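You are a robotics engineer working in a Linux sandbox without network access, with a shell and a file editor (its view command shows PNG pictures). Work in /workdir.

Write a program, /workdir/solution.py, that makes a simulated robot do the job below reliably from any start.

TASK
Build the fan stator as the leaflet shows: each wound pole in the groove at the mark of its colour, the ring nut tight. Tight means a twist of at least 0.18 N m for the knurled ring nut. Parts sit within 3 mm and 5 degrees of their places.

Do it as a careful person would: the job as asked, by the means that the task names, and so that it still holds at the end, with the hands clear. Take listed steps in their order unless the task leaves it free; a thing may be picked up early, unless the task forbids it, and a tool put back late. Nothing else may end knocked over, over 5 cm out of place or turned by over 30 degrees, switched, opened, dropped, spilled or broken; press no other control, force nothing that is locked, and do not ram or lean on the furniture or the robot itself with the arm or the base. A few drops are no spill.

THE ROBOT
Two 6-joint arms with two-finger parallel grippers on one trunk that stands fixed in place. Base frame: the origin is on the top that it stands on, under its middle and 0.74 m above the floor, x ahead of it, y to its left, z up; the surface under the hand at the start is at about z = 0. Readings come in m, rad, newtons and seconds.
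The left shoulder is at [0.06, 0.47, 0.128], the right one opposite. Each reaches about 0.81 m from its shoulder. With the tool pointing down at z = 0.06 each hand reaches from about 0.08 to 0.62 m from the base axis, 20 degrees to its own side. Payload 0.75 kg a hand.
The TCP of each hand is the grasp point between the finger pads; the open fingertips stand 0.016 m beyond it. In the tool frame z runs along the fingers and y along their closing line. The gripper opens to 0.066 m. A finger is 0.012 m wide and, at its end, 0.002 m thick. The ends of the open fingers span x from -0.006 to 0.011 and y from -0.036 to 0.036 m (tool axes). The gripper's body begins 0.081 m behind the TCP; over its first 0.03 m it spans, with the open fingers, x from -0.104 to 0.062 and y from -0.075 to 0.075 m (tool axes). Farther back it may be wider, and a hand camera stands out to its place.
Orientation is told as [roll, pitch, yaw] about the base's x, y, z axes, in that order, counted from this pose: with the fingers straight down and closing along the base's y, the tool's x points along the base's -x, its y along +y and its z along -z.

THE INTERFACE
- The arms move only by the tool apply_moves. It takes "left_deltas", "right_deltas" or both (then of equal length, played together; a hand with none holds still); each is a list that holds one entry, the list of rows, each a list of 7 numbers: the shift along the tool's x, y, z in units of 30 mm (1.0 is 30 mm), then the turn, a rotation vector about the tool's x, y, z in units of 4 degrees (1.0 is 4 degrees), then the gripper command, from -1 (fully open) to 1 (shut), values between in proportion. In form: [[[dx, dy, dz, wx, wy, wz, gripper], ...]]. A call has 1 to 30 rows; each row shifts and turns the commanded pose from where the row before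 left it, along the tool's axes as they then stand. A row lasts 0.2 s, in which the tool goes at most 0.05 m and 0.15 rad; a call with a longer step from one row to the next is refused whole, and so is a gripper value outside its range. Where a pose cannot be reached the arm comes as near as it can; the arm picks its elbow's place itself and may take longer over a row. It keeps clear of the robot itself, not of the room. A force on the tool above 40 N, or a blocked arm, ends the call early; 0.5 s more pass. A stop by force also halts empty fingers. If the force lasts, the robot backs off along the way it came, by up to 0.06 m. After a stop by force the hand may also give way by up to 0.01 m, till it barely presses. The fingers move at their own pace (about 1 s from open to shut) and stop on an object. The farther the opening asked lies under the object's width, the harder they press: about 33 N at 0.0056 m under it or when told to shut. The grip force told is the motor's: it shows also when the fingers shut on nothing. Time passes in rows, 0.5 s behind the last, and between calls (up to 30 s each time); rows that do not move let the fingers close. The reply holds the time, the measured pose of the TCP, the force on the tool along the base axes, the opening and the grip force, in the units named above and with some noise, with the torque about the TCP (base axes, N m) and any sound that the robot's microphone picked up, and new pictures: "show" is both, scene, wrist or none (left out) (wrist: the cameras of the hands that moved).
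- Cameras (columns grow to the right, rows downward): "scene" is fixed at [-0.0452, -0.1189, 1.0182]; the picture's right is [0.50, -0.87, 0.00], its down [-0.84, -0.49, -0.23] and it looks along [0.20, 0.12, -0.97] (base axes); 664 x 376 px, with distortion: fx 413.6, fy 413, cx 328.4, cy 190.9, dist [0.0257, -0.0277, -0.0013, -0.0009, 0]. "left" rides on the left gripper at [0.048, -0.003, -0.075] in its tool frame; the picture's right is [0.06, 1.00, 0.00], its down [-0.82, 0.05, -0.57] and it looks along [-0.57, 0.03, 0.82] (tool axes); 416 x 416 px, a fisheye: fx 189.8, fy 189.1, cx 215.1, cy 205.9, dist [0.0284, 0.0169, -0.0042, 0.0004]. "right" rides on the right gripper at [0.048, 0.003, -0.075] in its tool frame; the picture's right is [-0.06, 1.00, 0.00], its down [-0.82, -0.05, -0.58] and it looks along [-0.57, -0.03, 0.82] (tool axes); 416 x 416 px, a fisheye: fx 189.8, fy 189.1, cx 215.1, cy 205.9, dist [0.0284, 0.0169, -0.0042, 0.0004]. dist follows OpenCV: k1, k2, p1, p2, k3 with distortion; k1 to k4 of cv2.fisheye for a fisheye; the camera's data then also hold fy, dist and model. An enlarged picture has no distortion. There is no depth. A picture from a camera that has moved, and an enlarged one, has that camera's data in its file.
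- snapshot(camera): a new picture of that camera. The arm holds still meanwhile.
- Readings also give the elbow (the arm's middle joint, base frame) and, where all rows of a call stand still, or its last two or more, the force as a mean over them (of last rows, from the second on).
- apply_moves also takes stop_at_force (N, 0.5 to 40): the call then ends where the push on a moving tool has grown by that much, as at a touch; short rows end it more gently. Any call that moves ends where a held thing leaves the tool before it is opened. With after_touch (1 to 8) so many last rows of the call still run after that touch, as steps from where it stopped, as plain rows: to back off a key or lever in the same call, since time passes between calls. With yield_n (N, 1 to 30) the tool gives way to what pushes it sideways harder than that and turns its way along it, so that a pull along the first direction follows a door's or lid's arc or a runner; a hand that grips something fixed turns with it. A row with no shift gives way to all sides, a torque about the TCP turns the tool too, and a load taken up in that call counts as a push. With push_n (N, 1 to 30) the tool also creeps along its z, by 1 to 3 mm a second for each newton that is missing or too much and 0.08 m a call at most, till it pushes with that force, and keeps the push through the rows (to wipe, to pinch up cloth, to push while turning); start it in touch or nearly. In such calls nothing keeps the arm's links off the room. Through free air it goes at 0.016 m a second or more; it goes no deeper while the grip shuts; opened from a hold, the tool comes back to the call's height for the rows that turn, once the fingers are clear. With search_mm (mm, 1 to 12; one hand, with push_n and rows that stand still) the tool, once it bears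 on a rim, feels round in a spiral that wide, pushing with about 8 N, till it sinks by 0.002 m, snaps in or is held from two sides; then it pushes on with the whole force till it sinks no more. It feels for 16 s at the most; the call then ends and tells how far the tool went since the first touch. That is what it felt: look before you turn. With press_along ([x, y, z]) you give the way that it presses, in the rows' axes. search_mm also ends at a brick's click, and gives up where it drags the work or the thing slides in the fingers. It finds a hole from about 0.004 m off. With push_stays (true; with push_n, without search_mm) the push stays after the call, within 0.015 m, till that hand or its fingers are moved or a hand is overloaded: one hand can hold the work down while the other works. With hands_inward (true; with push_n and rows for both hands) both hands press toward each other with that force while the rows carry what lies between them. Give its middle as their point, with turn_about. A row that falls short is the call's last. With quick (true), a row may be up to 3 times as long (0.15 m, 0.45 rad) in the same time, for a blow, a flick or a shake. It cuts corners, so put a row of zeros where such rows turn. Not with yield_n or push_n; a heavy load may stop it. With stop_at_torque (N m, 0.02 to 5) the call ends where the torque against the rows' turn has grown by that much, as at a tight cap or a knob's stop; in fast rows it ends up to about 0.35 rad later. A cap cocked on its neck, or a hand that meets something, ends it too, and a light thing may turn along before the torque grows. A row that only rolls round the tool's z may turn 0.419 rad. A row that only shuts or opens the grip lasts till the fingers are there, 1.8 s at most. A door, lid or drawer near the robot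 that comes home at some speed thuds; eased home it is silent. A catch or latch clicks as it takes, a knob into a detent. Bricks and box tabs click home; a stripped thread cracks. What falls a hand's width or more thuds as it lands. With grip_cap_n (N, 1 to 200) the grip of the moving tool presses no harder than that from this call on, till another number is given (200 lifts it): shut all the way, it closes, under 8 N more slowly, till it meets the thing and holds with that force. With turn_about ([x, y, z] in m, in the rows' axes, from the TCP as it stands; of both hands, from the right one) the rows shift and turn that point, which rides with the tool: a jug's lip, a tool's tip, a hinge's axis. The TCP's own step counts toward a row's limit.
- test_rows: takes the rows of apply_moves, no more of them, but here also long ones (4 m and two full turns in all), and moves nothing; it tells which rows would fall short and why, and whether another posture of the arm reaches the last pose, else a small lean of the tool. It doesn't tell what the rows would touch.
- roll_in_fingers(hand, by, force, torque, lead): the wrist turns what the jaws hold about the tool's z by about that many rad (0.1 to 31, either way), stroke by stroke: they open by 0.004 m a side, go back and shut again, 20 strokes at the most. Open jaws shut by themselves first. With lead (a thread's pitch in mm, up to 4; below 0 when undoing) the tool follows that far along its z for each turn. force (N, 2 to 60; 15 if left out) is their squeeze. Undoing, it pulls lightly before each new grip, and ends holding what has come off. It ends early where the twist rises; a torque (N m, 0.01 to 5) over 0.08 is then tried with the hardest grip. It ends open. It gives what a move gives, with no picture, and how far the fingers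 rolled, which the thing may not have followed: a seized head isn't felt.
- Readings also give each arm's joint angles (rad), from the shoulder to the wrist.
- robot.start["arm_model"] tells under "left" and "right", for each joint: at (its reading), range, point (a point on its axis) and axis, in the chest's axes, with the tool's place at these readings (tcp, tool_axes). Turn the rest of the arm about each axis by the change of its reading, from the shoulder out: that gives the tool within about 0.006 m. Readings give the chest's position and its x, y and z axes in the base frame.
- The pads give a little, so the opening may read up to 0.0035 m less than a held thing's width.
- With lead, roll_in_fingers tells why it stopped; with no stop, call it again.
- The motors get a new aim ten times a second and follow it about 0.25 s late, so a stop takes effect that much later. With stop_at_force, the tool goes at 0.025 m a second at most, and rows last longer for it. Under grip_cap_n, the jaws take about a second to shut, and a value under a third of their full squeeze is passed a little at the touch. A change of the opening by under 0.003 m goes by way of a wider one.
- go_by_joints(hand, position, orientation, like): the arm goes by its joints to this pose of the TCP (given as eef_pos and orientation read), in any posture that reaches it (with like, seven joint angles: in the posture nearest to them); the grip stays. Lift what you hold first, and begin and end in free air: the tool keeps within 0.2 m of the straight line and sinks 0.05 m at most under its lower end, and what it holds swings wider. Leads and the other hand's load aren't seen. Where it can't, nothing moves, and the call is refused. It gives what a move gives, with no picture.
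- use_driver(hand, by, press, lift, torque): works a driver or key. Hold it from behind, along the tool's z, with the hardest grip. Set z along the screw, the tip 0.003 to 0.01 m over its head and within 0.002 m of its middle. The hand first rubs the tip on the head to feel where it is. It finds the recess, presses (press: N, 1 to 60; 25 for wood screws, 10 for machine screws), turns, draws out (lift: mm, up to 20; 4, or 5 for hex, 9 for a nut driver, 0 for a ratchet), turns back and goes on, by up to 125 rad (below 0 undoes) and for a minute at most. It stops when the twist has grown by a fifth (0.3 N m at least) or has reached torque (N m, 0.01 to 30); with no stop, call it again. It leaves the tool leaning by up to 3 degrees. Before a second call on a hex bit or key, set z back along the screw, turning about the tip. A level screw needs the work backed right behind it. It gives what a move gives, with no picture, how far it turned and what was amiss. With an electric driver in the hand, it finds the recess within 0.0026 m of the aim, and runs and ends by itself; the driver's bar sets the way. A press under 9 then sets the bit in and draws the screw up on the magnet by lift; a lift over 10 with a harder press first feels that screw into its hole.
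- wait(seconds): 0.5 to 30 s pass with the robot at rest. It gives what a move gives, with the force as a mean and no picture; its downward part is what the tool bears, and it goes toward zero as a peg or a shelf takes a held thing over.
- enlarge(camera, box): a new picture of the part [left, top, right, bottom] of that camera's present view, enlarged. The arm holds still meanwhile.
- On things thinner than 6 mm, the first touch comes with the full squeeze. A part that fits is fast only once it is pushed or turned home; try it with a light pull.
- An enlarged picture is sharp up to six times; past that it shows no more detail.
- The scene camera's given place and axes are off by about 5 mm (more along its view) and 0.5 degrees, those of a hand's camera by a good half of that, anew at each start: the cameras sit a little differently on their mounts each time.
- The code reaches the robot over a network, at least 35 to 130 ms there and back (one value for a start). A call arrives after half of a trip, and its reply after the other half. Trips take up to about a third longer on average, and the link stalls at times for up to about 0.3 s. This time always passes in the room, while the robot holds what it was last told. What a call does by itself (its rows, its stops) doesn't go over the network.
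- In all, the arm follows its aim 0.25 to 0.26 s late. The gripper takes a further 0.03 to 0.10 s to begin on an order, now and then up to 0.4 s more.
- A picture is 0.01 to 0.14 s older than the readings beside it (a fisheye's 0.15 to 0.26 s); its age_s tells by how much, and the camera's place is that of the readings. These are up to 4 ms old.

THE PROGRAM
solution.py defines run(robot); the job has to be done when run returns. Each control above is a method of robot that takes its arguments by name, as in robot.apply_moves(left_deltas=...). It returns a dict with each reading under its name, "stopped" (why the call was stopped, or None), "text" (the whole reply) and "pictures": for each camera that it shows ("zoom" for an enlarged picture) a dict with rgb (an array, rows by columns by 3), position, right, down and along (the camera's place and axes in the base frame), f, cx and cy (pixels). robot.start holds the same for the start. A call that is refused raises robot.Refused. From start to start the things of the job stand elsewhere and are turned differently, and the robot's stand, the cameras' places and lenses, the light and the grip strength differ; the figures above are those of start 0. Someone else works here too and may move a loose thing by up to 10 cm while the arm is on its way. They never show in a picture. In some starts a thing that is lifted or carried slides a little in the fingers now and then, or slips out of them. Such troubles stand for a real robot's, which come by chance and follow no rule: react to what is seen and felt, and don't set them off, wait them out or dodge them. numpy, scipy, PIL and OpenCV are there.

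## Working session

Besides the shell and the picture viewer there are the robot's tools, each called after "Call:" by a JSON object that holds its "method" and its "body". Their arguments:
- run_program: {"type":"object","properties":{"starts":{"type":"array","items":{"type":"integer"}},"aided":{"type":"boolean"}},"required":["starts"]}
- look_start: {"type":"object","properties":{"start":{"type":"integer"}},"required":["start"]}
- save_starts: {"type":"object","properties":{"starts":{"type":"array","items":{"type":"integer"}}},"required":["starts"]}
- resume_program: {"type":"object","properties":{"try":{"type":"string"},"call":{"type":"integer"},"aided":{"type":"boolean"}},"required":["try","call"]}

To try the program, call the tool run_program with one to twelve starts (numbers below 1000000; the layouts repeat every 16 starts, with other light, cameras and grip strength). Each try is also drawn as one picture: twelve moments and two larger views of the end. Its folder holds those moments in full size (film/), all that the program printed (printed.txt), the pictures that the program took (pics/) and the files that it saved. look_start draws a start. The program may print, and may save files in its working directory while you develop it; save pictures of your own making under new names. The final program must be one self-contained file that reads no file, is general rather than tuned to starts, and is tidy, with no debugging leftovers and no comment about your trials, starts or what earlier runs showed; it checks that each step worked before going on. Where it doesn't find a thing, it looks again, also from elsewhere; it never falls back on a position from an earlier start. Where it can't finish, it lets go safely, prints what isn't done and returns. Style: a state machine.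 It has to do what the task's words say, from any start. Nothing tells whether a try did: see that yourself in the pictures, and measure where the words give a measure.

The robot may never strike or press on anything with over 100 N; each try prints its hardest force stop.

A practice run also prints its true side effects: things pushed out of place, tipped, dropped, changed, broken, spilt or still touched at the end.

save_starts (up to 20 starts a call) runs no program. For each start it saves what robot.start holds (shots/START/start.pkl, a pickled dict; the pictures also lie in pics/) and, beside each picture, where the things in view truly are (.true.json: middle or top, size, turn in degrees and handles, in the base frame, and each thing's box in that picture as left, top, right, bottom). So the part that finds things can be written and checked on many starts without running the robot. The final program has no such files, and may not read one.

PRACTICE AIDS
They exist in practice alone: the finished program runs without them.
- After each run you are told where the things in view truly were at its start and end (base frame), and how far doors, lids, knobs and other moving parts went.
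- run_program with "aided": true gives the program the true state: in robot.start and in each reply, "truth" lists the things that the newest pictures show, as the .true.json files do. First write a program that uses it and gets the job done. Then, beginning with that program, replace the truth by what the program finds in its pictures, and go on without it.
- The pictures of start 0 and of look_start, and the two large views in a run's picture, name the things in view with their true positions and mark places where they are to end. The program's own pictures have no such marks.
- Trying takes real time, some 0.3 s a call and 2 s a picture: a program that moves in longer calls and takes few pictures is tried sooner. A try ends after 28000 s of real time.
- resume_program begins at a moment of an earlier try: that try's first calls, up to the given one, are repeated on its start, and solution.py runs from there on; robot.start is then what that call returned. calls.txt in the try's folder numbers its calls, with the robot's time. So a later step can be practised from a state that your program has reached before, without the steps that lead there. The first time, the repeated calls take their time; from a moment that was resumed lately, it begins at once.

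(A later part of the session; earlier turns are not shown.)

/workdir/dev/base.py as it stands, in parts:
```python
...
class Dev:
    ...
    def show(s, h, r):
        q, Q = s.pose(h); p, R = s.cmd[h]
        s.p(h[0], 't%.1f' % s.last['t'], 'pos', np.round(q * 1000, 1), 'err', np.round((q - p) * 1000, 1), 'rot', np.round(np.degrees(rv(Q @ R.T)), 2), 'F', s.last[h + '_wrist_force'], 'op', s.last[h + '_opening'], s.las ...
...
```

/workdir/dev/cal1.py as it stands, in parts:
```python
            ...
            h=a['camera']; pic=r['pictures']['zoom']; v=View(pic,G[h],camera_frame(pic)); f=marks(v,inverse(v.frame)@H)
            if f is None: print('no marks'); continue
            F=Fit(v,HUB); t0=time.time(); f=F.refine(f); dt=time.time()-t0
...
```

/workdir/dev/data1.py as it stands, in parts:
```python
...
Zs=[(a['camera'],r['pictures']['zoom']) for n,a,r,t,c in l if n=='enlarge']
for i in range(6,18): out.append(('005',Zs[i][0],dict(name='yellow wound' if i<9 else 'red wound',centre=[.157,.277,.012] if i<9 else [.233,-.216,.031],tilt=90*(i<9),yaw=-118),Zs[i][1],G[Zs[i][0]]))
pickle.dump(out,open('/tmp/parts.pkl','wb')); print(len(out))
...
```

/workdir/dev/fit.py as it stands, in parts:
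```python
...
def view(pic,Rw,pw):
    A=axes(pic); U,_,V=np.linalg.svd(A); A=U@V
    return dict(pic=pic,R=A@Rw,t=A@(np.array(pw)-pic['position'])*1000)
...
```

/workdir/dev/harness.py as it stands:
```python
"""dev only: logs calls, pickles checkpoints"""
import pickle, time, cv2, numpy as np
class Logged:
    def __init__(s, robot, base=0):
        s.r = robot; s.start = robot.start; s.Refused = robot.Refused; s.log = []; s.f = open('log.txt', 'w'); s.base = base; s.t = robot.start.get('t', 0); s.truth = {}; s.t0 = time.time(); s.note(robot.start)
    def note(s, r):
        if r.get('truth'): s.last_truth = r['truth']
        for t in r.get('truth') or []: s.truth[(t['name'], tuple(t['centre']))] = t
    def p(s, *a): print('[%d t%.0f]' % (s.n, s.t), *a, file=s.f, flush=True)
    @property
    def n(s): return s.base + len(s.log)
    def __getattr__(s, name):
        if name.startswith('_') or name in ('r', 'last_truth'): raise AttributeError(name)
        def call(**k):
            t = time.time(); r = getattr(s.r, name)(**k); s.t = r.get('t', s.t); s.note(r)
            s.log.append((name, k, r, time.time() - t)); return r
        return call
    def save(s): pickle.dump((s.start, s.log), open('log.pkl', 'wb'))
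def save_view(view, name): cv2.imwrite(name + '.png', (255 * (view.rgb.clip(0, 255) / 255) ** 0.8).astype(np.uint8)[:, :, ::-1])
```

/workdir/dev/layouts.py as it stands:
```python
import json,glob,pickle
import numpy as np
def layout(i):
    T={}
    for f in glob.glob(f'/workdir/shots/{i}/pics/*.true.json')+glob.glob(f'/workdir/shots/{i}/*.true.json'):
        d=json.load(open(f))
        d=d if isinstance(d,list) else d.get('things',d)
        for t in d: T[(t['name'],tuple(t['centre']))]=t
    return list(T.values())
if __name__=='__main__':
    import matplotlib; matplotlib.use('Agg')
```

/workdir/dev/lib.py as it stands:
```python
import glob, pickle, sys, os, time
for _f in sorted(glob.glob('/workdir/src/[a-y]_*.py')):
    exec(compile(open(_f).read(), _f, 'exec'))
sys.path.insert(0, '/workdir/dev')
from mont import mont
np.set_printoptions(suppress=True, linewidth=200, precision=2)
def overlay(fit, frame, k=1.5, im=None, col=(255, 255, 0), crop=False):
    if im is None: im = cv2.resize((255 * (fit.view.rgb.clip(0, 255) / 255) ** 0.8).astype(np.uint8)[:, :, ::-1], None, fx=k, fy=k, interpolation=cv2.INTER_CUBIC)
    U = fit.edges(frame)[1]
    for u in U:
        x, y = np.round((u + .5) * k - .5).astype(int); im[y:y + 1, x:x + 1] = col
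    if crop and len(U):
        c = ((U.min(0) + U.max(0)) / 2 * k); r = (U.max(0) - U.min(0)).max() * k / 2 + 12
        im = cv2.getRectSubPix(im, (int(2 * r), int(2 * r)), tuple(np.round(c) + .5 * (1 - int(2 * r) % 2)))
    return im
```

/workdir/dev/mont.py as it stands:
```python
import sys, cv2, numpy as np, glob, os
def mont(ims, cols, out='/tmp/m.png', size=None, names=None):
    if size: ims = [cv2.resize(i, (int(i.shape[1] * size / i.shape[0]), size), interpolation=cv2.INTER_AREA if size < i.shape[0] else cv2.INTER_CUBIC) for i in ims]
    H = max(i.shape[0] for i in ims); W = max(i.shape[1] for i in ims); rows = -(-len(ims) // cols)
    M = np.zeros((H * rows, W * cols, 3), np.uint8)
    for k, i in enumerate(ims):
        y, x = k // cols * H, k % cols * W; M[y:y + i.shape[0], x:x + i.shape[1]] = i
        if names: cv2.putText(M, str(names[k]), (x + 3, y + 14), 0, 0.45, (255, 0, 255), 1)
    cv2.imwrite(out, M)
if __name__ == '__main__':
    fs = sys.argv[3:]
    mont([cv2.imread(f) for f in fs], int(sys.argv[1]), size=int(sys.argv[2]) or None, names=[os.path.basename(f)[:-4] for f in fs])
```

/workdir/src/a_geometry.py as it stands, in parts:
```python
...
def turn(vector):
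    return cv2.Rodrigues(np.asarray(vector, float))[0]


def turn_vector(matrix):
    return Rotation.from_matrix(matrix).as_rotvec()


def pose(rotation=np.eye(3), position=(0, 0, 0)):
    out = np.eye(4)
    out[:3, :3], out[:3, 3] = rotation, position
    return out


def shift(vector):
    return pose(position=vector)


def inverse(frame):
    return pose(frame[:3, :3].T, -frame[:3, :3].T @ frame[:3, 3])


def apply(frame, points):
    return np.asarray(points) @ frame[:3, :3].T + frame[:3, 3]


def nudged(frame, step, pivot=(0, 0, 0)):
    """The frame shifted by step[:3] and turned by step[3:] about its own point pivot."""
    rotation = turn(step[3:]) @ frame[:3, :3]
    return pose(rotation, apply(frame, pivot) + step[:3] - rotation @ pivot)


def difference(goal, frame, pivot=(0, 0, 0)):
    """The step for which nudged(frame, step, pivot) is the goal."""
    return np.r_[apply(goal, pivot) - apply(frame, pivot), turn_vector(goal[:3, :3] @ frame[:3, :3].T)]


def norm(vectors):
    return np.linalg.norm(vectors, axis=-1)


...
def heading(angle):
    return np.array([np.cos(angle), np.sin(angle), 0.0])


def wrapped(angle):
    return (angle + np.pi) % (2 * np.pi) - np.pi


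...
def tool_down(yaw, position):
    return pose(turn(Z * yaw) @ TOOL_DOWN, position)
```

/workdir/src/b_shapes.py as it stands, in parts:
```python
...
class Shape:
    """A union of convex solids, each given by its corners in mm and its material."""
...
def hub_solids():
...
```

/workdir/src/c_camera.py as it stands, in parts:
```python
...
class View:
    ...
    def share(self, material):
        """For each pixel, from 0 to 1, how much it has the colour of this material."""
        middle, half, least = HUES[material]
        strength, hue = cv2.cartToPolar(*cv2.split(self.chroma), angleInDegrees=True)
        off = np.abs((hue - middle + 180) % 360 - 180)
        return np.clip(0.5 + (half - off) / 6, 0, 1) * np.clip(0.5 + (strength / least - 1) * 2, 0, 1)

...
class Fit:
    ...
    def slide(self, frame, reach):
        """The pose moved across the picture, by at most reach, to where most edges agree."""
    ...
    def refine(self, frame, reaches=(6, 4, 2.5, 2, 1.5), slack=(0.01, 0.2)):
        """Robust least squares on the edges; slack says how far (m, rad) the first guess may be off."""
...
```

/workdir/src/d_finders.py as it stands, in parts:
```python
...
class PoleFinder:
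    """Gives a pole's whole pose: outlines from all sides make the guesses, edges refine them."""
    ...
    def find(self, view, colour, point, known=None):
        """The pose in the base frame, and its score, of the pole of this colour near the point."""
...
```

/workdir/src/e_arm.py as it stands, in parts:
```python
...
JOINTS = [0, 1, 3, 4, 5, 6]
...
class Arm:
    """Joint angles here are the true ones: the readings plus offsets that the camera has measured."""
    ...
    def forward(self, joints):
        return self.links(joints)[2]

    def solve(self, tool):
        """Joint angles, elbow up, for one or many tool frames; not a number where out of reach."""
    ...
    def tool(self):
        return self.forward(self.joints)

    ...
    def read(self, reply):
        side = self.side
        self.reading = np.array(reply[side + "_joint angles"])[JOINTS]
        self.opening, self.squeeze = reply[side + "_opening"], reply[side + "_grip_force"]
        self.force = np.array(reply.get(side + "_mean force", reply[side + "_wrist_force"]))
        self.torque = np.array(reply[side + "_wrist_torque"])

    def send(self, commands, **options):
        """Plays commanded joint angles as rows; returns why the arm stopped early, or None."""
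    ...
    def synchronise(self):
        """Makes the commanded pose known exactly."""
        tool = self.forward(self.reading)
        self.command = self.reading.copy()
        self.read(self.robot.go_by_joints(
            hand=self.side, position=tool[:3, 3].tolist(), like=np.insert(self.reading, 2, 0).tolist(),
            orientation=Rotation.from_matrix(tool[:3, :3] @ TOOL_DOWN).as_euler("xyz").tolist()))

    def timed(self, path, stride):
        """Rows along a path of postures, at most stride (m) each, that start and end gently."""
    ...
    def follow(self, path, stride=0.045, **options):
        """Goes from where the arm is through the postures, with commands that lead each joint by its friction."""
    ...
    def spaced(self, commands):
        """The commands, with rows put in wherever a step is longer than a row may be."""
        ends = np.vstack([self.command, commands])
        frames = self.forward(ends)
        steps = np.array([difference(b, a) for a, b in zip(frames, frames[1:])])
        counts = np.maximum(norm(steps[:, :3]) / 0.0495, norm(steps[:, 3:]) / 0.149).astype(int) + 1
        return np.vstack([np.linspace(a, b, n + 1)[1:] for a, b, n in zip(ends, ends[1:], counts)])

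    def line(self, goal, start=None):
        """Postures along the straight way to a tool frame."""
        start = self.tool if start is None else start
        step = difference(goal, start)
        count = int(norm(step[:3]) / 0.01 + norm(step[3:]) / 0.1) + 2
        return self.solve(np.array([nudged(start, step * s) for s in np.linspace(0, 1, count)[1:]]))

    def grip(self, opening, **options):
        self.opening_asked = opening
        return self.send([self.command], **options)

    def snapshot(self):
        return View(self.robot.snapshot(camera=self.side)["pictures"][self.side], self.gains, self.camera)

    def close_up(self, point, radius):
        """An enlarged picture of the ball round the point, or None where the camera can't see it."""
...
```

```bash
cd /workdir; python3 - <<'E'
import re
s=open('src/e_arm.py').read()
s=s.replace('''        self.reading = np.array(reply[side + "_joint angles"])[JOINTS]
''','''        rotation = Rotation.from_euler("xyz", reply[side + "_orientation"]).as_matrix() @ TOOL_DOWN
        told = np.array(reply[side + "_joint angles"])[JOINTS]
        finer = wrapped(self.solve(pose(rotation, reply[side + "_eef_pos"])) - told)
        self.reading = told + finer if np.abs(finer).max() < 0.02 else told
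''')
open('src/e_arm.py','w').write(s)
E
cat > src/f_calibration.py <<'E'
# ---------------------------------------------------------------- the hub as the yardstick of both arms

HUB = Shape(hub_solids(), 1.5)
MARK_PLACES = np.array([heading(PITCH * k) * MARK_RADIUS + Z * DISC_TOP for k in range(GROOVES)])


def blobs(mask, least):
    _, _, stats, middles = cv2.connectedComponentsWithStats(mask.astype(np.uint8))
    return middles[1:][stats[1:, cv2.CC_STAT_AREA] >= least]


def hub_by_marks(view, frame):
    """The hub's pose in the camera's frame, from a rough one and its coloured marks; None if too few show."""
    expected = view.pixels(apply(frame, MARK_PLACES))
    scale = view.focus[0] / frame[2, 3] * MM
    spots = [np.vstack([blobs(view.share(colour) > 0.5, 25 * scale ** 2), [(1e4, 1e4)]]) for colour in MARKS]
    best, matches = 0, []
    for move in (spot - expected[k] for k in range(GROOVES) for spot in spots[k % 3][:-1]):
        gaps = [norm(spots[k % 3] - expected[k] - move) / scale for k in range(GROOVES)]
        score = sum(max(0, 11 - gap.min()) for gap in gaps)
        if score > best and norm(move) < 60 * scale:
            best, matches = score, [(k, spots[k % 3][gap.argmin()]) for k, gap in enumerate(gaps) if gap.min() < 11]
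    if len(matches) < 5:
        return None
    numbers, pixels = map(np.array, zip(*matches))

    def misses(step):
        return np.r_[(view.pixels(apply(nudged(frame, step), MARK_PLACES[numbers])) - pixels).ravel(), step * np.repeat([30, 8], 3)]

    return nudged(frame, least_squares(misses, np.zeros(6), loss="soft_l1", x_scale=0.01).x)


class Calibration:
    """Finds the hub's place, the joints' offsets and the cameras' seats from pictures of the hub."""
    DOUBT = np.r_[0.03, 0.02, 0.02, 0.05, 0.05, 0.05, [0.003] * 3, [0.006] * 3]

    def __init__(self, arms, hub):
        self.arms, self.hub, self.sightings = arms, hub, []
        self.values = np.zeros(24)

    def add(self, arm, seen):
        """Takes in a pose of the hub in the camera's frame."""
        self.sightings.append((self.arms.index(arm), arm.reading, seen))
        first = self.hub

        def settings(x):
            return x[:24].reshape(2, 12), nudged(first, np.r_[x[24:26], 0, 0, 0, x[26]])

        def misses(x):
            values, hub = settings(x)
            out = [(values / self.DOUBT).ravel(), x[24:]]
            for index, reading, frame in self.sightings:
                one = self.arms[index]
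                camera = one.forward(reading + values[index, :6]) @ nudged(one.mount_given, values[index, 6:])
                out.append(difference(camera @ frame, hub, 0.03 * Z) / np.repeat([1 * MM, 0.3 * DEG], 3))
            return np.concatenate(out)

        x = least_squares(misses, np.r_[self.values, 0, 0, 0], loss="soft_l1", f_scale=2, x_scale=0.01, max_nfev=12).x
        values, self.hub = settings(x)
        self.values = x[:24]
        for one, value in zip(self.arms, values):
            one.offsets, one.mount = value[:6], nudged(one.mount_given, value[6:])
E
cat > dev/x1.py <<'E'
from lib import *
from harness import *
def groove(hub, k): return hub @ pose(turn(Z * PITCH * k), Z * DISC_TOP)
def settle(arm, goal, R, tol=0.0012, n=4):
    for i in range(n):
        d = difference(goal, arm.tool); R.p('  settle', i, np.round(d * 1e3, 1), 'dq', np.round((arm.solve(goal) - arm.joints) * 1e3, 1), 'lag', np.round((arm.reading - arm.command) * 1e3, 1))
        if norm(d[:3]) < tol: break
        arm.follow([arm.solve(goal)], 0.01)
def run(robot):
    R = Logged(robot)
    try:
        arms = [Arm(R, s) for s in ('left', 'right')]; L, Rt = arms
        for a, s in zip(arms, (1, -1)):
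            a.synchronise(); R.p('sync lag', (a.reading - a.command) * 1e3)
            a.follow(a.solve(np.array([tool_down(0, [.30, .5 * (a.tool[1, 3] + s * .42), .22]), tool_down(0, [.36, s * .42, .2])])))
        R.snapshot(camera='scene')
        c = [t for t in R.truth.values() if 'hub' in t['name']][0]['centre']
        cal = Calibration(arms, pose(turn(Z * np.pi), [c[0], c[1], 0])); a = L
        for yaw, H, d, tilt in ((-60, .16, .04, 0), (30, .19, .06, 12), (95, .14, .03, 0), (-140, .14, .06, 12), (-215, .17, .03, -8)):
            T = tool_down(yaw * DEG, cal.hub[:3, 3] + Z * H - d * heading(yaw * DEG)) @ pose(turn(Y * tilt * DEG))
            a.follow([a.solve(T)]); R.p('err', np.round(difference(T, a.tool) * 1e3, 1))
            v = a.close_up(cal.hub[:3, 3], 0.09); f = hub_by_marks(v, inverse(v.frame) @ cal.hub)
            if f is None: R.p('no marks'); continue
            F = Fit(v, HUB); f = F.refine(f); R.p('hub', F.quality, np.round(difference(v.frame @ f, cal.hub) * 1e3, 1))
            cal.add(a, f); R.p(np.round(cal.values[:12] * 1e3, 1), cal.hub[:3, 3], c)
        pf = PoleFinder()
        t = [t for t in R.truth.values() if 'red wound' in t['name'] and t['centre'][1] > .15][0]; R.p(t)
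        P = pose(turn(Z * t['yaw'] * DEG), t['centre']) @ shift(-POLE.centre)
        G = tool_down(0, [47.4 * MM, 0, 46 * MM])
        a.follow([a.solve(shift(Z * .09) @ P @ G)])
        for up in (0.05, 0.0):
            v = a.close_up(apply(P, POLE.centre), 0.04); P, s = pf.find(v, RED, apply(P, POLE.centre)); R.p('pole', s, apply(P, POLE.centre), turn_vector(P[:3, :3]) / DEG)
            cv2.imwrite(f'pole{up}.png', overlay(Fit(v, POLE, RED), inverse(v.frame) @ P))
            if up: a.opening_asked = 0.036
            a.follow(a.line(shift(Z * up) @ P @ G), 0.02); settle(a, shift(Z * up) @ P @ G, R)
        save_view(a.close_up(apply(P, POLE.centre), 0.045), 'before')
        a.grip(0.0); R.p('grip', a.opening, a.squeeze)
        save_view(a.close_up(apply(P, POLE.centre), 0.045), 'gripped')
        a.follow(a.line(shift(Z * .08) @ a.tool), 0.02)
        v = a.close_up(apply(a.tool @ inverse(G), POLE.centre), 0.035); save_view(v, 'lifted')
        F = Fit(v, POLE, RED); f = inverse(a.mount) @ inverse(G); f = F.refine(F.slide(f, .005), (12, 8, 6, 4, 3, 2, 2)); cv2.imwrite('lifted_fit.png', overlay(F, f))
        held = a.mount @ f; R.p('held', F.quality, np.round(difference(inverse(held), G) * 1e3, 1))
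        goal = shift(Z * .030) @ groove(cal.hub, 0) @ inverse(held)
        a.follow([a.solve(shift(Z * .04) @ goal)]); a.follow(a.line(goal), 0.01); settle(a, goal, R)
        save_view(a.close_up(apply(groove(cal.hub, 0), [.02, 0, .025]), 0.033), 'over'); save_view(a.close_up(apply(groove(cal.hub, 0), [.02, 0, .025]), 0.08), 'over_wide'); save_view(a.snapshot(), 'over_all')
        for x in arms: x.robot = None
        pickle.dump((R.n, arms, cal, held), open('/workdir/dev/state_x1.pkl', 'wb')); R.p('saved')
    finally:
        R.save()
E
cat > solution.py <<'E'
import sys; sys.path.insert(0, '/workdir/dev')
from x1 import run
E
python3 - <<'E'
import sys; sys.path.insert(0,'/workdir/dev')
from layouts import *
for t in layout(6): print(t['name'],t['centre'],t['yaw'])
E
```

```text
red wound pole [0.348, 0.205, 0.031] 26.0
yellow wound pole [0.231, 0.294, 0.031] 125.0
blue wound pole [0.276, -0.26, 0.031] 74.0
red wound pole [0.161, 0.085, 0.023] -86.0
yellow wound pole [0.163, -0.271, 0.023] -85.0
blue wound pole [0.406, 0.267, 0.023] 24.0
red wound pole [0.215, -0.138, 0.031] 171.0
yellow wound pole [0.292, 0.109, 0.031] -51.0
blue wound pole [0.231, 0.205, 0.031] -179.0
connection ring [0.317, -0.149, 0.013] -144.0
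knurled ring nut [0.355, -0.255, 0.015] 41.0
stator hub stand [0.27, -0.01, 0.034] -90.0
stator leaflet [0.5, -0.01, 0.133] -90.0
ring board [0.281, -0.222, 0.004] -75.0
pole board [0.27, 0.205, 0.004] -90.0
```

Call:
{"method": "run_program", "body": {"starts": [6], "aided": true}}

```text
start 6: the program crashed; ended at 24 s after 14 calls; force stops 0; side effects: none; picture: runs/008_start6/film.png
truly, at the start (base frame, m): red wound pole middle [0.348, 0.205, 0.031], turned 26.0 degrees; yellow wound pole middle [0.231, 0.294, 0.031], turned 125.0 degrees; blue wound pole middle [0.276, -0.26, 0.031], turned 74.0 degrees; red wound pole middle [0.161, 0.085, 0.023], turned -86.0 degrees; yellow wound pole middle [0.163, -0.271, 0.023], turned -85.0 degrees; blue wound pole middle [0.406, 0.267, 0.023], turned 24.0 degrees; red wound pole middle [0.215, -0.138, 0.031], turned 171.0 degrees; yellow wound pole middle [0.292, 0.109, 0.031], turned -51.0 degrees; blue wound pole middle [0.231, 0.205, 0.031], turned -179.0 degrees; connection ring middle [0.317, -0.149, 0.013], turned -144.0 degrees; knurled ring nut middle [0.355, -0.255, 0.015], turned 41.0 degrees; stator hub stand middle [0.27, -0.01, 0.034], turned -90.0 degrees; stator leaflet middle [0.5, -0.01, 0.133], turned -90.0 degrees; ring board middle [0.281, -0.222, 0.004], turned -75.0 degrees; pole board middle [0.27, 0.205, 0.004], turned -90.0 degrees
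truly, at the end (base frame, m): red wound pole middle [0.348, 0.205, 0.031], turned 26.0 degrees; yellow wound pole middle [0.231, 0.294, 0.031], turned 125.0 degrees; blue wound pole middle [0.276, -0.26, 0.031], turned 74.0 degrees; red wound pole middle [0.161, 0.085, 0.023], turned -86.0 degrees; yellow wound pole middle [0.163, -0.271, 0.023], turned -85.0 degrees; blue wound pole middle [0.406, 0.267, 0.023], turned 24.0 degrees; red wound pole middle [0.215, -0.138, 0.031], turned 171.0 degrees; yellow wound pole middle [0.292, 0.109, 0.031], turned -51.0 degrees; blue wound pole middle [0.231, 0.205, 0.031], turned -179.0 degrees; connection ring middle [0.317, -0.149, 0.013], turned -144.0 degrees; knurled ring nut middle [0.355, -0.255, 0.015], turned 41.0 degrees; stator hub stand middle [0.27, -0.01, 0.034], turned -90.0 degrees; stator leaflet middle [0.5, -0.01, 0.133], turned -90.0 degrees; pole board middle [0.27, 0.205, 0.004], turned -90.0 degrees; ring board middle [0.281, -0.222, 0.004], turned -75.0 degrees; flux tin middle [0.59, -0.59, 0.018], turned -78.0 degrees
Traceback (most recent call last):
  File "/workdir/dev/x1.py", line 21, in run
    a.follow([a.solve(T)]); R.p('err', np.round(difference(T, a.tool) * 1e3, 1))
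    ~~~~~~~~^^^^^^^^^^^^^^
  File "/workdir/src/e_arm.py", line 124, in follow
    wanted = self.timed(np.vstack([self.joints, path]), stride)
  File "/workdir/src/e_arm.py", line 110, in timed
    count = int(done[-1]) + 2
            ~~~^^^^^^^^^^
ValueError: cannot convert float NaN to integer
```

```bash
cd /workdir; cat runs/008_start6/log.txt; python3 - <<'E'
s=open('dev/x1.py').read()
s=s.replace("            a.follow([a.solve(T)]); R.p('err'","            if np.isnan(a.solve(T)).any(): R.p('skip'); continue\n            a.follow([a.solve(T)]); R.p('err'")
s=s.replace("((-60, .16, .04, 0), (30, .19, .06, 12), (95, .14, .03, 0), (-140, .14, .06, 12), (-215, .17, .03, -8))","((-60, .16, .04, 0), (10, .19, .06, -12), (90, .14, .0, 0), (-140, .14, .06, 12), (-205, .15, .0, 8))")
open('dev/x1.py','w').write(s)
E
```

```text
[1 t1] sync lag [-0.09  5.47  6.58  0.48 -4.   -0.01]
[3 t5] sync lag [ 0.21  4.04 -0.23 -0.47  0.4  -1.88]
[6 t10] err [ -0.9  -1.2   5.7 -24.2  -8.1   1.9]
[7 t10] hub 0.62733966 [ 1.5  9.8  1.6 28.5 15.  61.9]
[7 t10] [  0.1   4.2   0.5  -3.5 -35.9   0.    0.   -0.    0.4   0.   -0.4   0. ] [ 0.28 -0.01  0.  ] [0.27, -0.01, 0.034]
[8 t14] err [  0.6   0.7   9.5 -22.8  -9.5   2. ]
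[9 t14] hub 0.61989707 [-3.2  6.2  0.1 14.3  6.2 -1.3]
[9 t14] [ -0.    3.8   0.7  -5.4 -39.5 -40.8   1.5  -0.3   0.6   1.8   2.2   0.6] [ 0.28 -0.01  0.  ] [0.27, -0.01, 0.034]
[10 t16] err [ -0.8   1.3   8.4 -10.5  -2.6   0.5]
[11 t16] hub 0.65656036 [ 0.9 -1.8 -0.9 -7.3 -4.   5.6]
[11 t16] [ -0.    1.6   2.5  -3.8 -35.7 -58.9   1.2   0.4   1.1   1.3  -0.2   0.6] [ 0.28 -0.01  0.  ] [0.27, -0.01, 0.034]
[13 t24] err [  0.3  -0.8  11.4 -20.9 -11.    0.3]
[14 t24] hub 0.6419121 [-0.7 -0.4  0.3 -2.4  0.7 -6.9]
[14 t24] [ -0.    3.2  -3.   -4.2 -31.  -60.6   1.3   0.5   1.9   1.7   0.4   0.6] [ 0.28 -0.01  0.  ] [0.27, -0.01, 0.034]
```

Call:
{"method": "run_program", "body": {"starts": [6], "aided": true}}

```text
start 6: the program ran to its end; ended at 61 s after 42 calls; force stops 0; side effects: poles pole is still touched; picture: runs/009_start6/film.png
truly, at the start (base frame, m): red wound pole middle [0.348, 0.205, 0.031], turned 26.0 degrees; yellow wound pole middle [0.231, 0.294, 0.031], turned 125.0 degrees; blue wound pole middle [0.276, -0.26, 0.031], turned 74.0 degrees; red wound pole middle [0.161, 0.085, 0.023], turned -86.0 degrees; yellow wound pole middle [0.163, -0.271, 0.023], turned -85.0 degrees; blue wound pole middle [0.406, 0.267, 0.023], turned 24.0 degrees; red wound pole middle [0.215, -0.138, 0.031], turned 171.0 degrees; yellow wound pole middle [0.292, 0.109, 0.031], turned -51.0 degrees; blue wound pole middle [0.231, 0.205, 0.031], turned -179.0 degrees; connection ring middle [0.317, -0.149, 0.013], turned -144.0 degrees; knurled ring nut middle [0.355, -0.255, 0.015], turned 41.0 degrees; stator hub stand middle [0.27, -0.01, 0.034], turned -90.0 degrees; stator leaflet middle [0.5, -0.01, 0.133], turned -90.0 degrees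; ring board middle [0.281, -0.222, 0.004], turned -75.0 degrees; pole board middle [0.27, 0.205, 0.004], turned -90.0 degrees
truly, at the end (base frame, m): red wound pole middle [0.221, -0.009, 0.066], turned -176.0 degrees; yellow wound pole middle [0.231, 0.294, 0.031], turned 125.0 degrees; blue wound pole middle [0.276, -0.26, 0.031], turned 74.0 degrees; red wound pole middle [0.161, 0.085, 0.023], turned -86.0 degrees; yellow wound pole middle [0.163, -0.271, 0.023], turned -85.0 degrees; blue wound pole middle [0.406, 0.267, 0.023], turned 24.0 degrees; red wound pole middle [0.215, -0.138, 0.031], turned 171.0 degrees; yellow wound pole middle [0.292, 0.109, 0.031], turned -51.0 degrees; blue wound pole middle [0.231, 0.205, 0.031], turned -179.0 degrees; connection ring middle [0.317, -0.149, 0.013], turned -144.0 degrees; knurled ring nut middle [0.355, -0.255, 0.015], turned 41.0 degrees; stator hub stand middle [0.27, -0.01, 0.034], turned -90.0 degrees; pole board middle [0.27, 0.205, 0.004], turned -90.0 degrees; ring board middle [0.281, -0.222, 0.004], turned -75.0 degrees; stator leaflet middle [0.5, -0.01, 0.133], turned -90.0 degrees; flux tin middle [0.59, -0.59, 0.018], turned -78.0 degrees
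```

```bash
cd /workdir/runs/009_start6; cat log.txt; python3 ../../dev/mont.py 4 416 pole0.05.png pole0.0.png before.png gripped.png lifted_fit.png over.png over_wide.png over_all.png
```

```text
[1 t1] sync lag [-0.09  5.86  2.73  0.48 -0.54 -0.01]
[3 t5] sync lag [ 0.16  3.6  -0.03 -0.32 -0.76 -1.89]
[6 t10] err [ -0.5  -2.2   5.1 -22.6  -4.9   0.9]
[7 t10] hub 0.63519704 [ 0.9  9.3  1.7 28.  14.5 60. ]
[7 t10] [  0.1   4.3   0.6  -3.2 -35.4   0.1   0.   -0.    0.4   0.   -0.4  -0. ] [ 0.28 -0.01  0.  ] [0.27, -0.01, 0.034]
[8 t13] err [ -0.9   1.    8.2 -15.9  -5.3   3.8]
[9 t13] hub 0.61254907 [ -1.3   1.4   0.1 -11.4  -3.4   1.6]
[9 t13] [ -0.    2.9   3.8  -2.  -35.4 -34.9   1.2  -0.7   0.1  -0.9  -1.2   0.6] [ 0.27 -0.01  0.  ] [0.27, -0.01, 0.034]
[10 t16] err [  0.8  -0.9   9.3 -23.   -7.1   3.1]
[11 t16] hub 0.66141385 [1.5 0.6 0.1 1.4 4.  3. ]
[11 t16] [ -0.    0.9   5.8  -3.8 -36.5 -45.3   1.    0.4   0.6   0.3  -0.3   0.5] [ 0.27 -0.01  0.  ] [0.27, -0.01, 0.034]
[12 t24] err [  1.2  -4.   10.9 -29.1 -13.3  -4.8]
[13 t24] hub 0.6275672 [ 0.9 -1.8 -0.1 -2.6 -2.1 -3.9]
[13 t24] [ -0.    2.    3.3  -4.1 -35.9 -62.8   1.1   0.6   0.8   1.1  -0.2   0.6] [ 0.27 -0.01  0.  ] [0.27, -0.01, 0.034]
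[14 t26] err [  0.3  -2.1   9.  -20.4 -10.9  -5. ]
[15 t26] hub 0.6870714 [-0.5 -0.4 -0.  -1.6  0.9 -4.2]
[15 t26] [  0.    2.3   2.8  -4.3 -35.6 -62.7   1.2   0.6   0.7   1.4  -0.1   0.6] [ 0.27 -0.01  0.  ] [0.27, -0.01, 0.034]
[15 t26] {'name': 'red wound pole', 'centre': [0.348, 0.205, 0.031], 'size': [0.038, 0.034, 0.045], 'yaw': 26.0, 'tilt': 0, 'foot_top_z': [0.008, 0.053]}
[17 t34] pole 1.174548168182373 [0.35 0.21 0.03] [ 0.14 -0.21 26.69]
[18 t35]   settle 0 [  1.9  -1.7   6.2 -11.6 -12.2   1.4] dq [-0.2 -9.8 -8.2  0.7  1.3  0.9] lag [ 3.2 -0.2 -0.8  3.3  3.7 -4.9]
[19 t36]   settle 1 [  1.2  -1.9   4.8 -11.5 -12.2  -1.6] dq [ 1.4 -9.4 -3.9  0.7 -3.5 -0.4] lag [ 1.8 31.3 12.9  2.6 -1.5 -4.5]
[20 t37]   settle 2 [ 0.3 -0.7  4.5 -6.4 -7.  -3.7] dq [ 0.8 -9.  -3.1  0.2  2.6 -3. ] lag [-3.8 30.9 12.1  2.3  2.4 -1.5]
[21 t38]   settle 3 [ 0.7 -0.4  4.4 -7.5 -5.2  1.3] dq [-1.4 -8.2 -3.9  2.4  3.2 -1. ] lag [-2.4 30.1 12.9 -0.  -8.2  5. ]
[23 t40] pole 1.1582696628570557 [0.35 0.21 0.03] [ 0.08 -0.22 26.68]
[24 t42]   settle 0 [  3.5  -0.9   7.4 -13.  -15.6   1.8] dq [ -3.9 -14.5  -6.3  -0.6   0.5  -1.8] lag [ 0.9  4.5 -2.7  4.6  4.5 -2.2]
[25 t42]   settle 1 [  1.1  -1.5   7.1 -11.2  -8.7   3.8] dq [ -0.4 -14.5  -5.3   3.2   5.9   1.7] lag [ 3.4 36.3 14.3  1.4 -1.4  2.3]
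[26 t43]   settle 2 [  1.4  -1.4   6.6  -7.7 -14.7  -1.2] dq [  2.3 -14.5  -3.4  -4.4   1.8   3.2] lag [ 1.1 36.3 12.4  0.4 -6.8 -7.2]
[27 t44]   settle 3 [  0.9  -2.    5.9 -10.6  -9.6  -3.3] dq [  1.5 -12.2  -4.2   1.9   2.2  -2.8] lag [-4.5 34.1 13.2  2.1 -7.2 -1.2]
[30 t47] grip 0.0207 32.6
[33 t48] held 0.07097331 [-2.6  0.1 -0.4 20.  14.8 16.3]
[35 t56]   settle 0 [  0.5  -2.3  12.1 -24.1  -8.3   0.4] dq [  0.4 -19.9  -6.8   0.2   1.1   0.8] lag [ 2.6 11.5 -2.2 -4.2  3.9  3.2]
[36 t58]   settle 1 [  0.5  -1.8  11.9 -18.1  -9.7   2.4] dq [  1.5 -17.5 -10.1  -3.3   7.4   4.5] lag [  1.1  46.6  19.1  -0.9 -12.4  -1.2]
[37 t59]   settle 2 [ -0.1  -1.8  10.1 -20.3  -5.9   2.3] dq [  0.9 -17.4  -4.    1.2   0.4   3. ] lag [-3.9 46.6 13.   2.8 -5.4 -7. ]
[38 t60]   settle 3 [  0.6  -1.3   9.7 -18.5  -2.9   1.3] dq [ -1.7 -16.   -5.2   3.5   2.7  -1.1] lag [-2.2 45.1 14.2 -7.5 -8.1 -2.9]
[42 t61] saved
```

View /tmp/m.png

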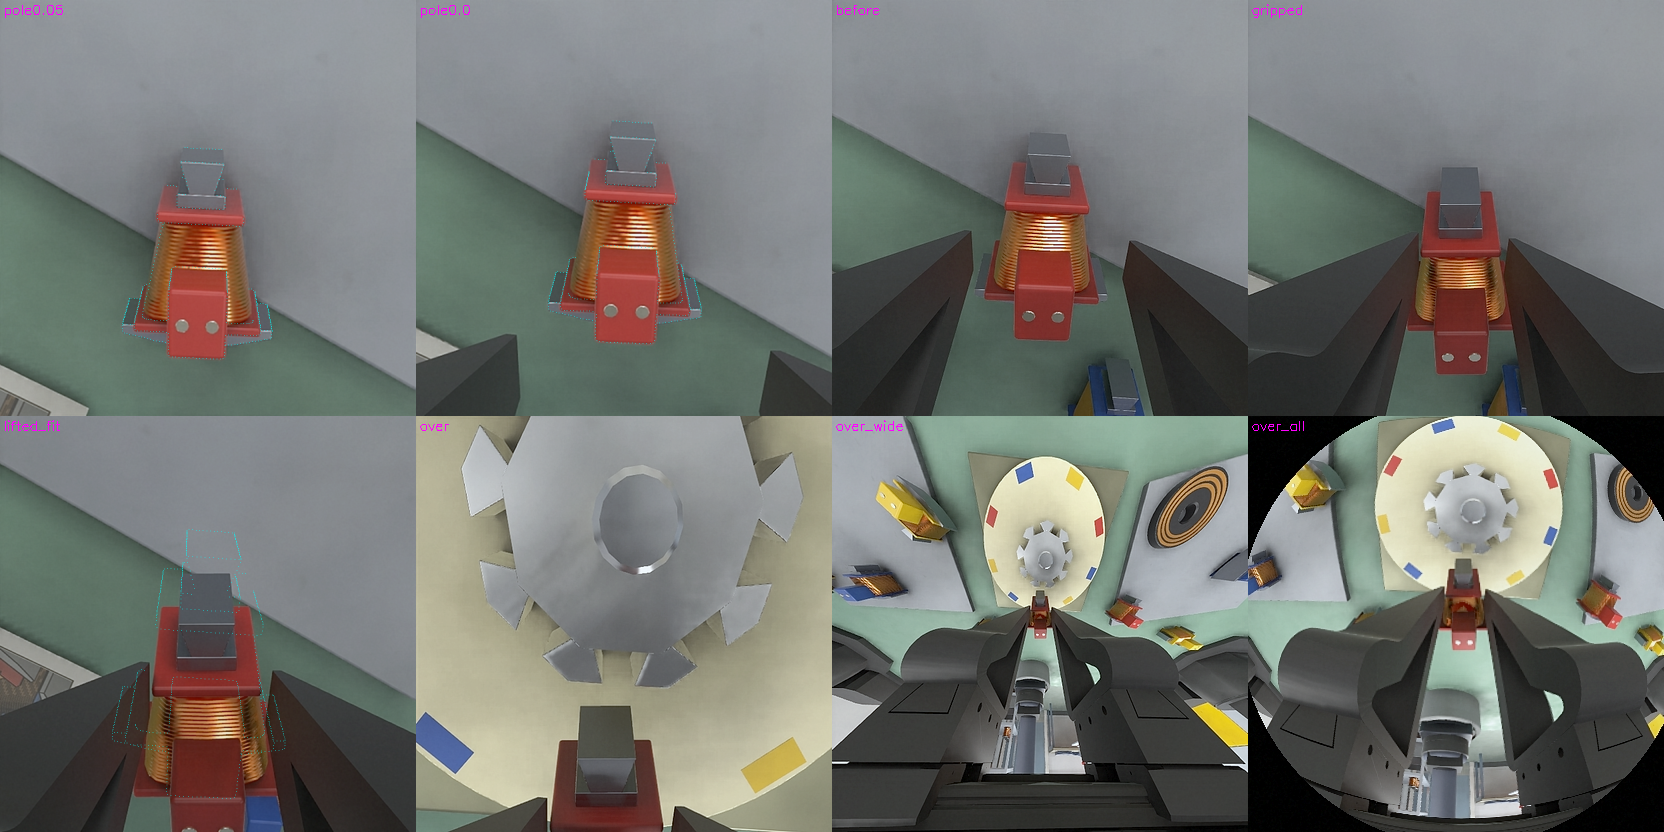

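```bash
cd /workdir; cat > dev/x2.py <<'E'
from lib import *
from harness import *
def run(robot):
    R = Logged(robot); D = []; rng = np.random.default_rng(0)
    try:
        arms = [Arm(R, s) for s in ('left', 'right')]; L, Rt = arms
        for a, s in zip(arms, (1, -1)):
            a.synchronise()
            a.follow(a.solve(np.array([tool_down(0, [.30, .5 * (a.tool[1, 3] + s * .42), .22]), tool_down(0, [.36, s * .42, .2])])))
        def go(a, Q, tag):
            c0, q0 = a.command.copy(), a.reading.copy(); a.send(a.spaced(np.array(Q))); D.append((tag, a.side, c0, q0, a.command.copy(), a.reading.copy(), a.force, a.torque))
        for a, s in zip(arms, (1, -1)):
            for i in range(9):
                while True:
                    T = tool_down(rng.uniform(-1.5, 1.5), [rng.uniform(.17, .32), s * rng.uniform(-.05, .38), rng.uniform(.13, .17)]) @ pose(turn(rng.normal(size=3) * [.25, .25, 0]))
                    q = a.solve(T)
                    if np.isfinite(q).all() and q[1] > -.15 and q[4] < 2.0 and q[2] > .5 and abs(q[5]) < 2.8: break
                go(a, a.timed(np.array([a.command, q]), .045), 'far')
                for k in range(4):
                    d = rng.choice([-1, 1], 6) if k % 2 == 0 else -d
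                    go(a, list(a.timed(np.array([a.command, q - d * .04]), .045)) + [q - d * .027, q - d * .014, q - d * .005, q], ('near', d))
            if a is L:
                q0 = a.solve(tool_down(-.5, [.26, .03, .14])); go(a, a.timed(np.array([a.command, q0]), .045), 'far')
                B = np.array([.015, .05, .03, .02, .025, .02]); d = np.array([1, 1, -1, 1, 1, 1])
                for name, prof in (('one', [1, 1, 0]), ('ramp', [1, 1, .75, .5, .25, 0]), ('soft', [1, 1, .6, .35, .2, .1, .05, 0]), ('dither', [1, -.9, .8, -.7, .6, -.5, .4, -.3, .2, -.1, 0]), ('slowdither', np.repeat([1, -.8, .6, -.5, .4, -.3, .2, -.1, 0], 2))):
                    for i in range(9):
                        q = q0 + rng.uniform(-.004, .004, 6); go(a, [q - d * B * f for f in prof], name)
            a.follow([a.solve(tool_down(0, [.36, s * .42, .2]))])
    finally:
        pickle.dump(D, open('D.pkl', 'wb')); R.p('real', time.time() - R.t0); R.save()
E
sed -i 's/from x1/from x2/' solution.py
```

```text
(no output)
```

Call:
{"method": "run_program", "body": {"starts": [6,10,13], "aided": true}}

```text
start 6: the program ran to its end; ended at 309 s after 142 calls; force stops 0; side effects: none; picture: runs/010_start6/film.png
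truly, at the start (base frame, m): red wound pole middle [0.348, 0.205, 0.031], turned 26.0 degrees; yellow wound pole middle [0.231, 0.294, 0.031], turned 125.0 degrees; blue wound pole middle [0.276, -0.26, 0.031], turned 74.0 degrees; red wound pole middle [0.161, 0.085, 0.023], turned -86.0 degrees; yellow wound pole middle [0.163, -0.271, 0.023], turned -85.0 degrees; blue wound pole middle [0.406, 0.267, 0.023], turned 24.0 degrees; red wound pole middle [0.215, -0.138, 0.031], turned 171.0 degrees; yellow wound pole middle [0.292, 0.109, 0.031], turned -51.0 degrees; blue wound pole middle [0.231, 0.205, 0.031], turned -179.0 degrees; connection ring middle [0.317, -0.149, 0.013], turned -144.0 degrees; knurled ring nut middle [0.355, -0.255, 0.015], turned 41.0 degrees; stator hub stand middle [0.27, -0.01, 0.034], turned -90.0 degrees; stator leaflet middle [0.5, -0.01, 0.133], turned -90.0 degrees; ring board middle [0.281, -0.222, 0.004], turned -75.0 degrees; pole board middle [0.27, 0.205, 0.004], turned -90.0 degrees
truly, at the end (base frame, m): red wound pole middle [0.348, 0.205, 0.031], turned 26.0 degrees; yellow wound pole middle [0.231, 0.294, 0.031], turned 125.0 degrees; blue wound pole middle [0.276, -0.26, 0.031], turned 74.0 degrees; red wound pole middle [0.161, 0.085, 0.023], turned -86.0 degrees; yellow wound pole middle [0.163, -0.271, 0.023], turned -85.0 degrees; blue wound pole middle [0.406, 0.267, 0.023], turned 24.0 degrees; red wound pole middle [0.215, -0.138, 0.031], turned 171.0 degrees; yellow wound pole middle [0.292, 0.109, 0.031], turned -51.0 degrees; blue wound pole middle [0.231, 0.205, 0.031], turned -179.0 degrees; connection ring middle [0.317, -0.149, 0.013], turned -144.0 degrees; knurled ring nut middle [0.355,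 -0.255, 0.015], turned 41.0 degrees; ring board middle [0.281, -0.222, 0.004], turned -75.0 degrees; pole board middle [0.27, 0.205, 0.004], turned -90.0 degrees; varnish tin middle [0.64, 0.52, 0.06], turned -78.0 degrees; flux tin middle [0.59, -0.59, 0.018], turned -78.0 degrees; grease tin middle [0.66, -0.51, 0.03], turned -78.0 degrees

start 10: the program ran to its end; ended at 305 s after 142 calls; force stops 0; side effects: none; picture: runs/010_start10/film.png
truly, at the start (base frame, m): red wound pole middle [0.276, 0.279, 0.031], turned 162.0 degrees; yellow wound pole middle [0.222, 0.386, 0.031], turned -58.0 degrees; blue wound pole middle [0.113, -0.138, 0.023], turned -97.0 degrees; red wound pole middle [0.194, 0.23, 0.031], turned 82.0 degrees; yellow wound pole middle [0.223, -0.134, 0.031], turned -71.0 degrees; blue wound pole middle [0.411, 0.377, 0.023], turned -102.0 degrees; red wound pole middle [0.165, 0.065, 0.023], turned -87.0 degrees; yellow wound pole middle [0.243, 0.208, 0.031], turned 92.0 degrees; blue wound pole middle [0.221, 0.289, 0.031], turned 175.0 degrees; connection ring middle [0.261, -0.058, 0.013], turned 83.0 degrees; knurled ring nut middle [0.328, -0.176, 0.015], turned -175.0 degrees; ring board middle [0.282, -0.13, 0.004], turned -95.0 degrees; stator leaflet middle [0.51, 0.088, 0.133], turned -87.0 degrees; stator hub stand middle [0.27, 0.09, 0.034], turned -90.0 degrees; pole board middle [0.26, 0.285, 0.004], turned -96.0 degrees
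truly, at the end (base frame, m): red wound pole middle [0.276, 0.279, 0.031], turned 162.0 degrees; yellow wound pole middle [0.222, 0.386, 0.031], turned -58.0 degrees; blue wound pole middle [0.113, -0.138, 0.023], turned -97.0 degrees; red wound pole middle [0.194, 0.23, 0.031], turned 82.0 degrees; yellow wound pole middle [0.223, -0.134, 0.031], turned -71.0 degrees; blue wound pole middle [0.411, 0.377, 0.023], turned -102.0 degrees; red wound pole middle [0.16, 0.137, 0.023], turned -87.0 degrees; yellow wound pole middle [0.243, 0.208, 0.031], turned 92.0 degrees; blue wound pole middle [0.221, 0.289, 0.031], turned 175.0 degrees; connection ring middle [0.261, -0.058, 0.013], turned 83.0 degrees; knurled ring nut middle [0.328, -0.176, 0.015], turned -175.0 degrees; pole board middle [0.26, 0.285, 0.004], turned -96.0 degrees; flux tin middle [0.59, -0.49, 0.018], turned -78.0 degrees; grease tin middle [0.66, -0.41, 0.03], turned -78.0 degrees; ring board middle [0.282, -0.13, 0.004], turned -95.0 degrees; varnish tin middle [0.64, 0.62, 0.06], turned -78.0 degrees

start 13: the program crashed; ended at 56 s after 51 calls; force stops 0; side effects: none; picture: runs/010_start13/film.png
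truly, at the start (base frame, m): red wound pole middle [0.345, 0.172, 0.031], turned -105.0 degrees; yellow wound pole middle [0.195, 0.26, 0.031], turned -30.0 degrees; blue wound pole middle [0.271, -0.336, 0.031], turned -6.0 degrees; red wound pole middle [0.176, 0.079, 0.012], turned -65.0 degrees; yellow wound pole middle [0.1, -0.325, 0.023], turned -131.0 degrees; blue wound pole middle [0.3, 0.315, 0.023], turned 124.0 degrees; red wound pole middle [0.201, -0.231, 0.031], turned 54.0 degrees; yellow wound pole middle [0.344, 0.102, 0.031], turned -84.0 degrees; blue wound pole middle [0.121, 0.141, 0.023], turned -129.0 degrees; connection ring middle [0.327, -0.243, 0.013], turned -19.0 degrees; knurled ring nut middle [0.355, -0.396, 0.012], turned 92.0 degrees; pole board middle [0.288, 0.179, 0.004], turned -83.0 degrees; ring board middle [0.28, -0.298, 0.004], turned -84.0 degrees; varnish tin middle [0.64, 0.47, 0.06], turned -78.0 degrees; grease tin middle [0.66, -0.56, 0.03], turned -78.0 degrees; flux tin middle [0.59, -0.64, 0.018], turned -78.0 degrees
truly, at the end (base frame, m): red wound pole middle [0.345, 0.172, 0.031], turned -105.0 degrees; yellow wound pole middle [0.195, 0.26, 0.031], turned -30.0 degrees; blue wound pole middle [0.271, -0.336, 0.031], turned -6.0 degrees; red wound pole middle [0.176, 0.079, 0.012], turned -65.0 degrees; yellow wound pole middle [0.1, -0.325, 0.023], turned -131.0 degrees; blue wound pole middle [0.3, 0.315, 0.023], turned 124.0 degrees; red wound pole middle [0.201, -0.231, 0.031], turned 54.0 degrees; yellow wound pole middle [0.344, 0.102, 0.031], turned -84.0 degrees; blue wound pole middle [0.121, 0.141, 0.023], turned -129.0 degrees; connection ring middle [0.327, -0.243, 0.013], turned -19.0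 degrees; knurled ring nut middle [0.355, -0.396, 0.012], turned 92.0 degrees; ring board middle [0.28, -0.298, 0.004], turned -84.0 degrees; flux tin middle [0.59, -0.64, 0.018], turned -78.0 degrees; grease tin middle [0.66, -0.56, 0.03], turned -78.0 degrees; varnish tin middle [0.64, 0.47, 0.06], turned -78.0 degrees; pole board middle [0.288, 0.179, 0.004], turned -83.0 degrees
Traceback (most recent call last):
  File "/workdir/dev/x2.py", line 27, in run
    q = q0 + rng.uniform(-.004, .004, 6); go(a, [q - d * B * f for f in prof], name)
                                          ~~^^^^^^^^^^^^^^^^^^^^^^^^^^^^^^^^^^^^^^^^
  File "/workdir/dev/x2.py", line 11, in go
    c0, q0 = a.command.copy(), a.reading.copy(); a.send(a.spaced(np.array(Q))); D.append((tag, a.side, c0, q0, a.command.copy(), a.reading.copy(), a.force, a.torque))
                                                 ~~~~~~^^^^^^^^^^^^^^^^^^^^^^^
  File "/workdir/src/e_arm.py", line 86, in send
    reply = self.robot.apply_moves(**{self.side + "_deltas": [rows[first:first + 30]]}, **options)
  File "/workdir/dev/harness.py", line 15, in call
    t = time.time(); r = getattr(s.r, name)(**k); s.t = r.get('t', s.t); s.note(r)
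                         ~~~~~~~~~~~~~~~~~~^^^^^
Refused: row 5 steps farther than a row can; nothing moved
```

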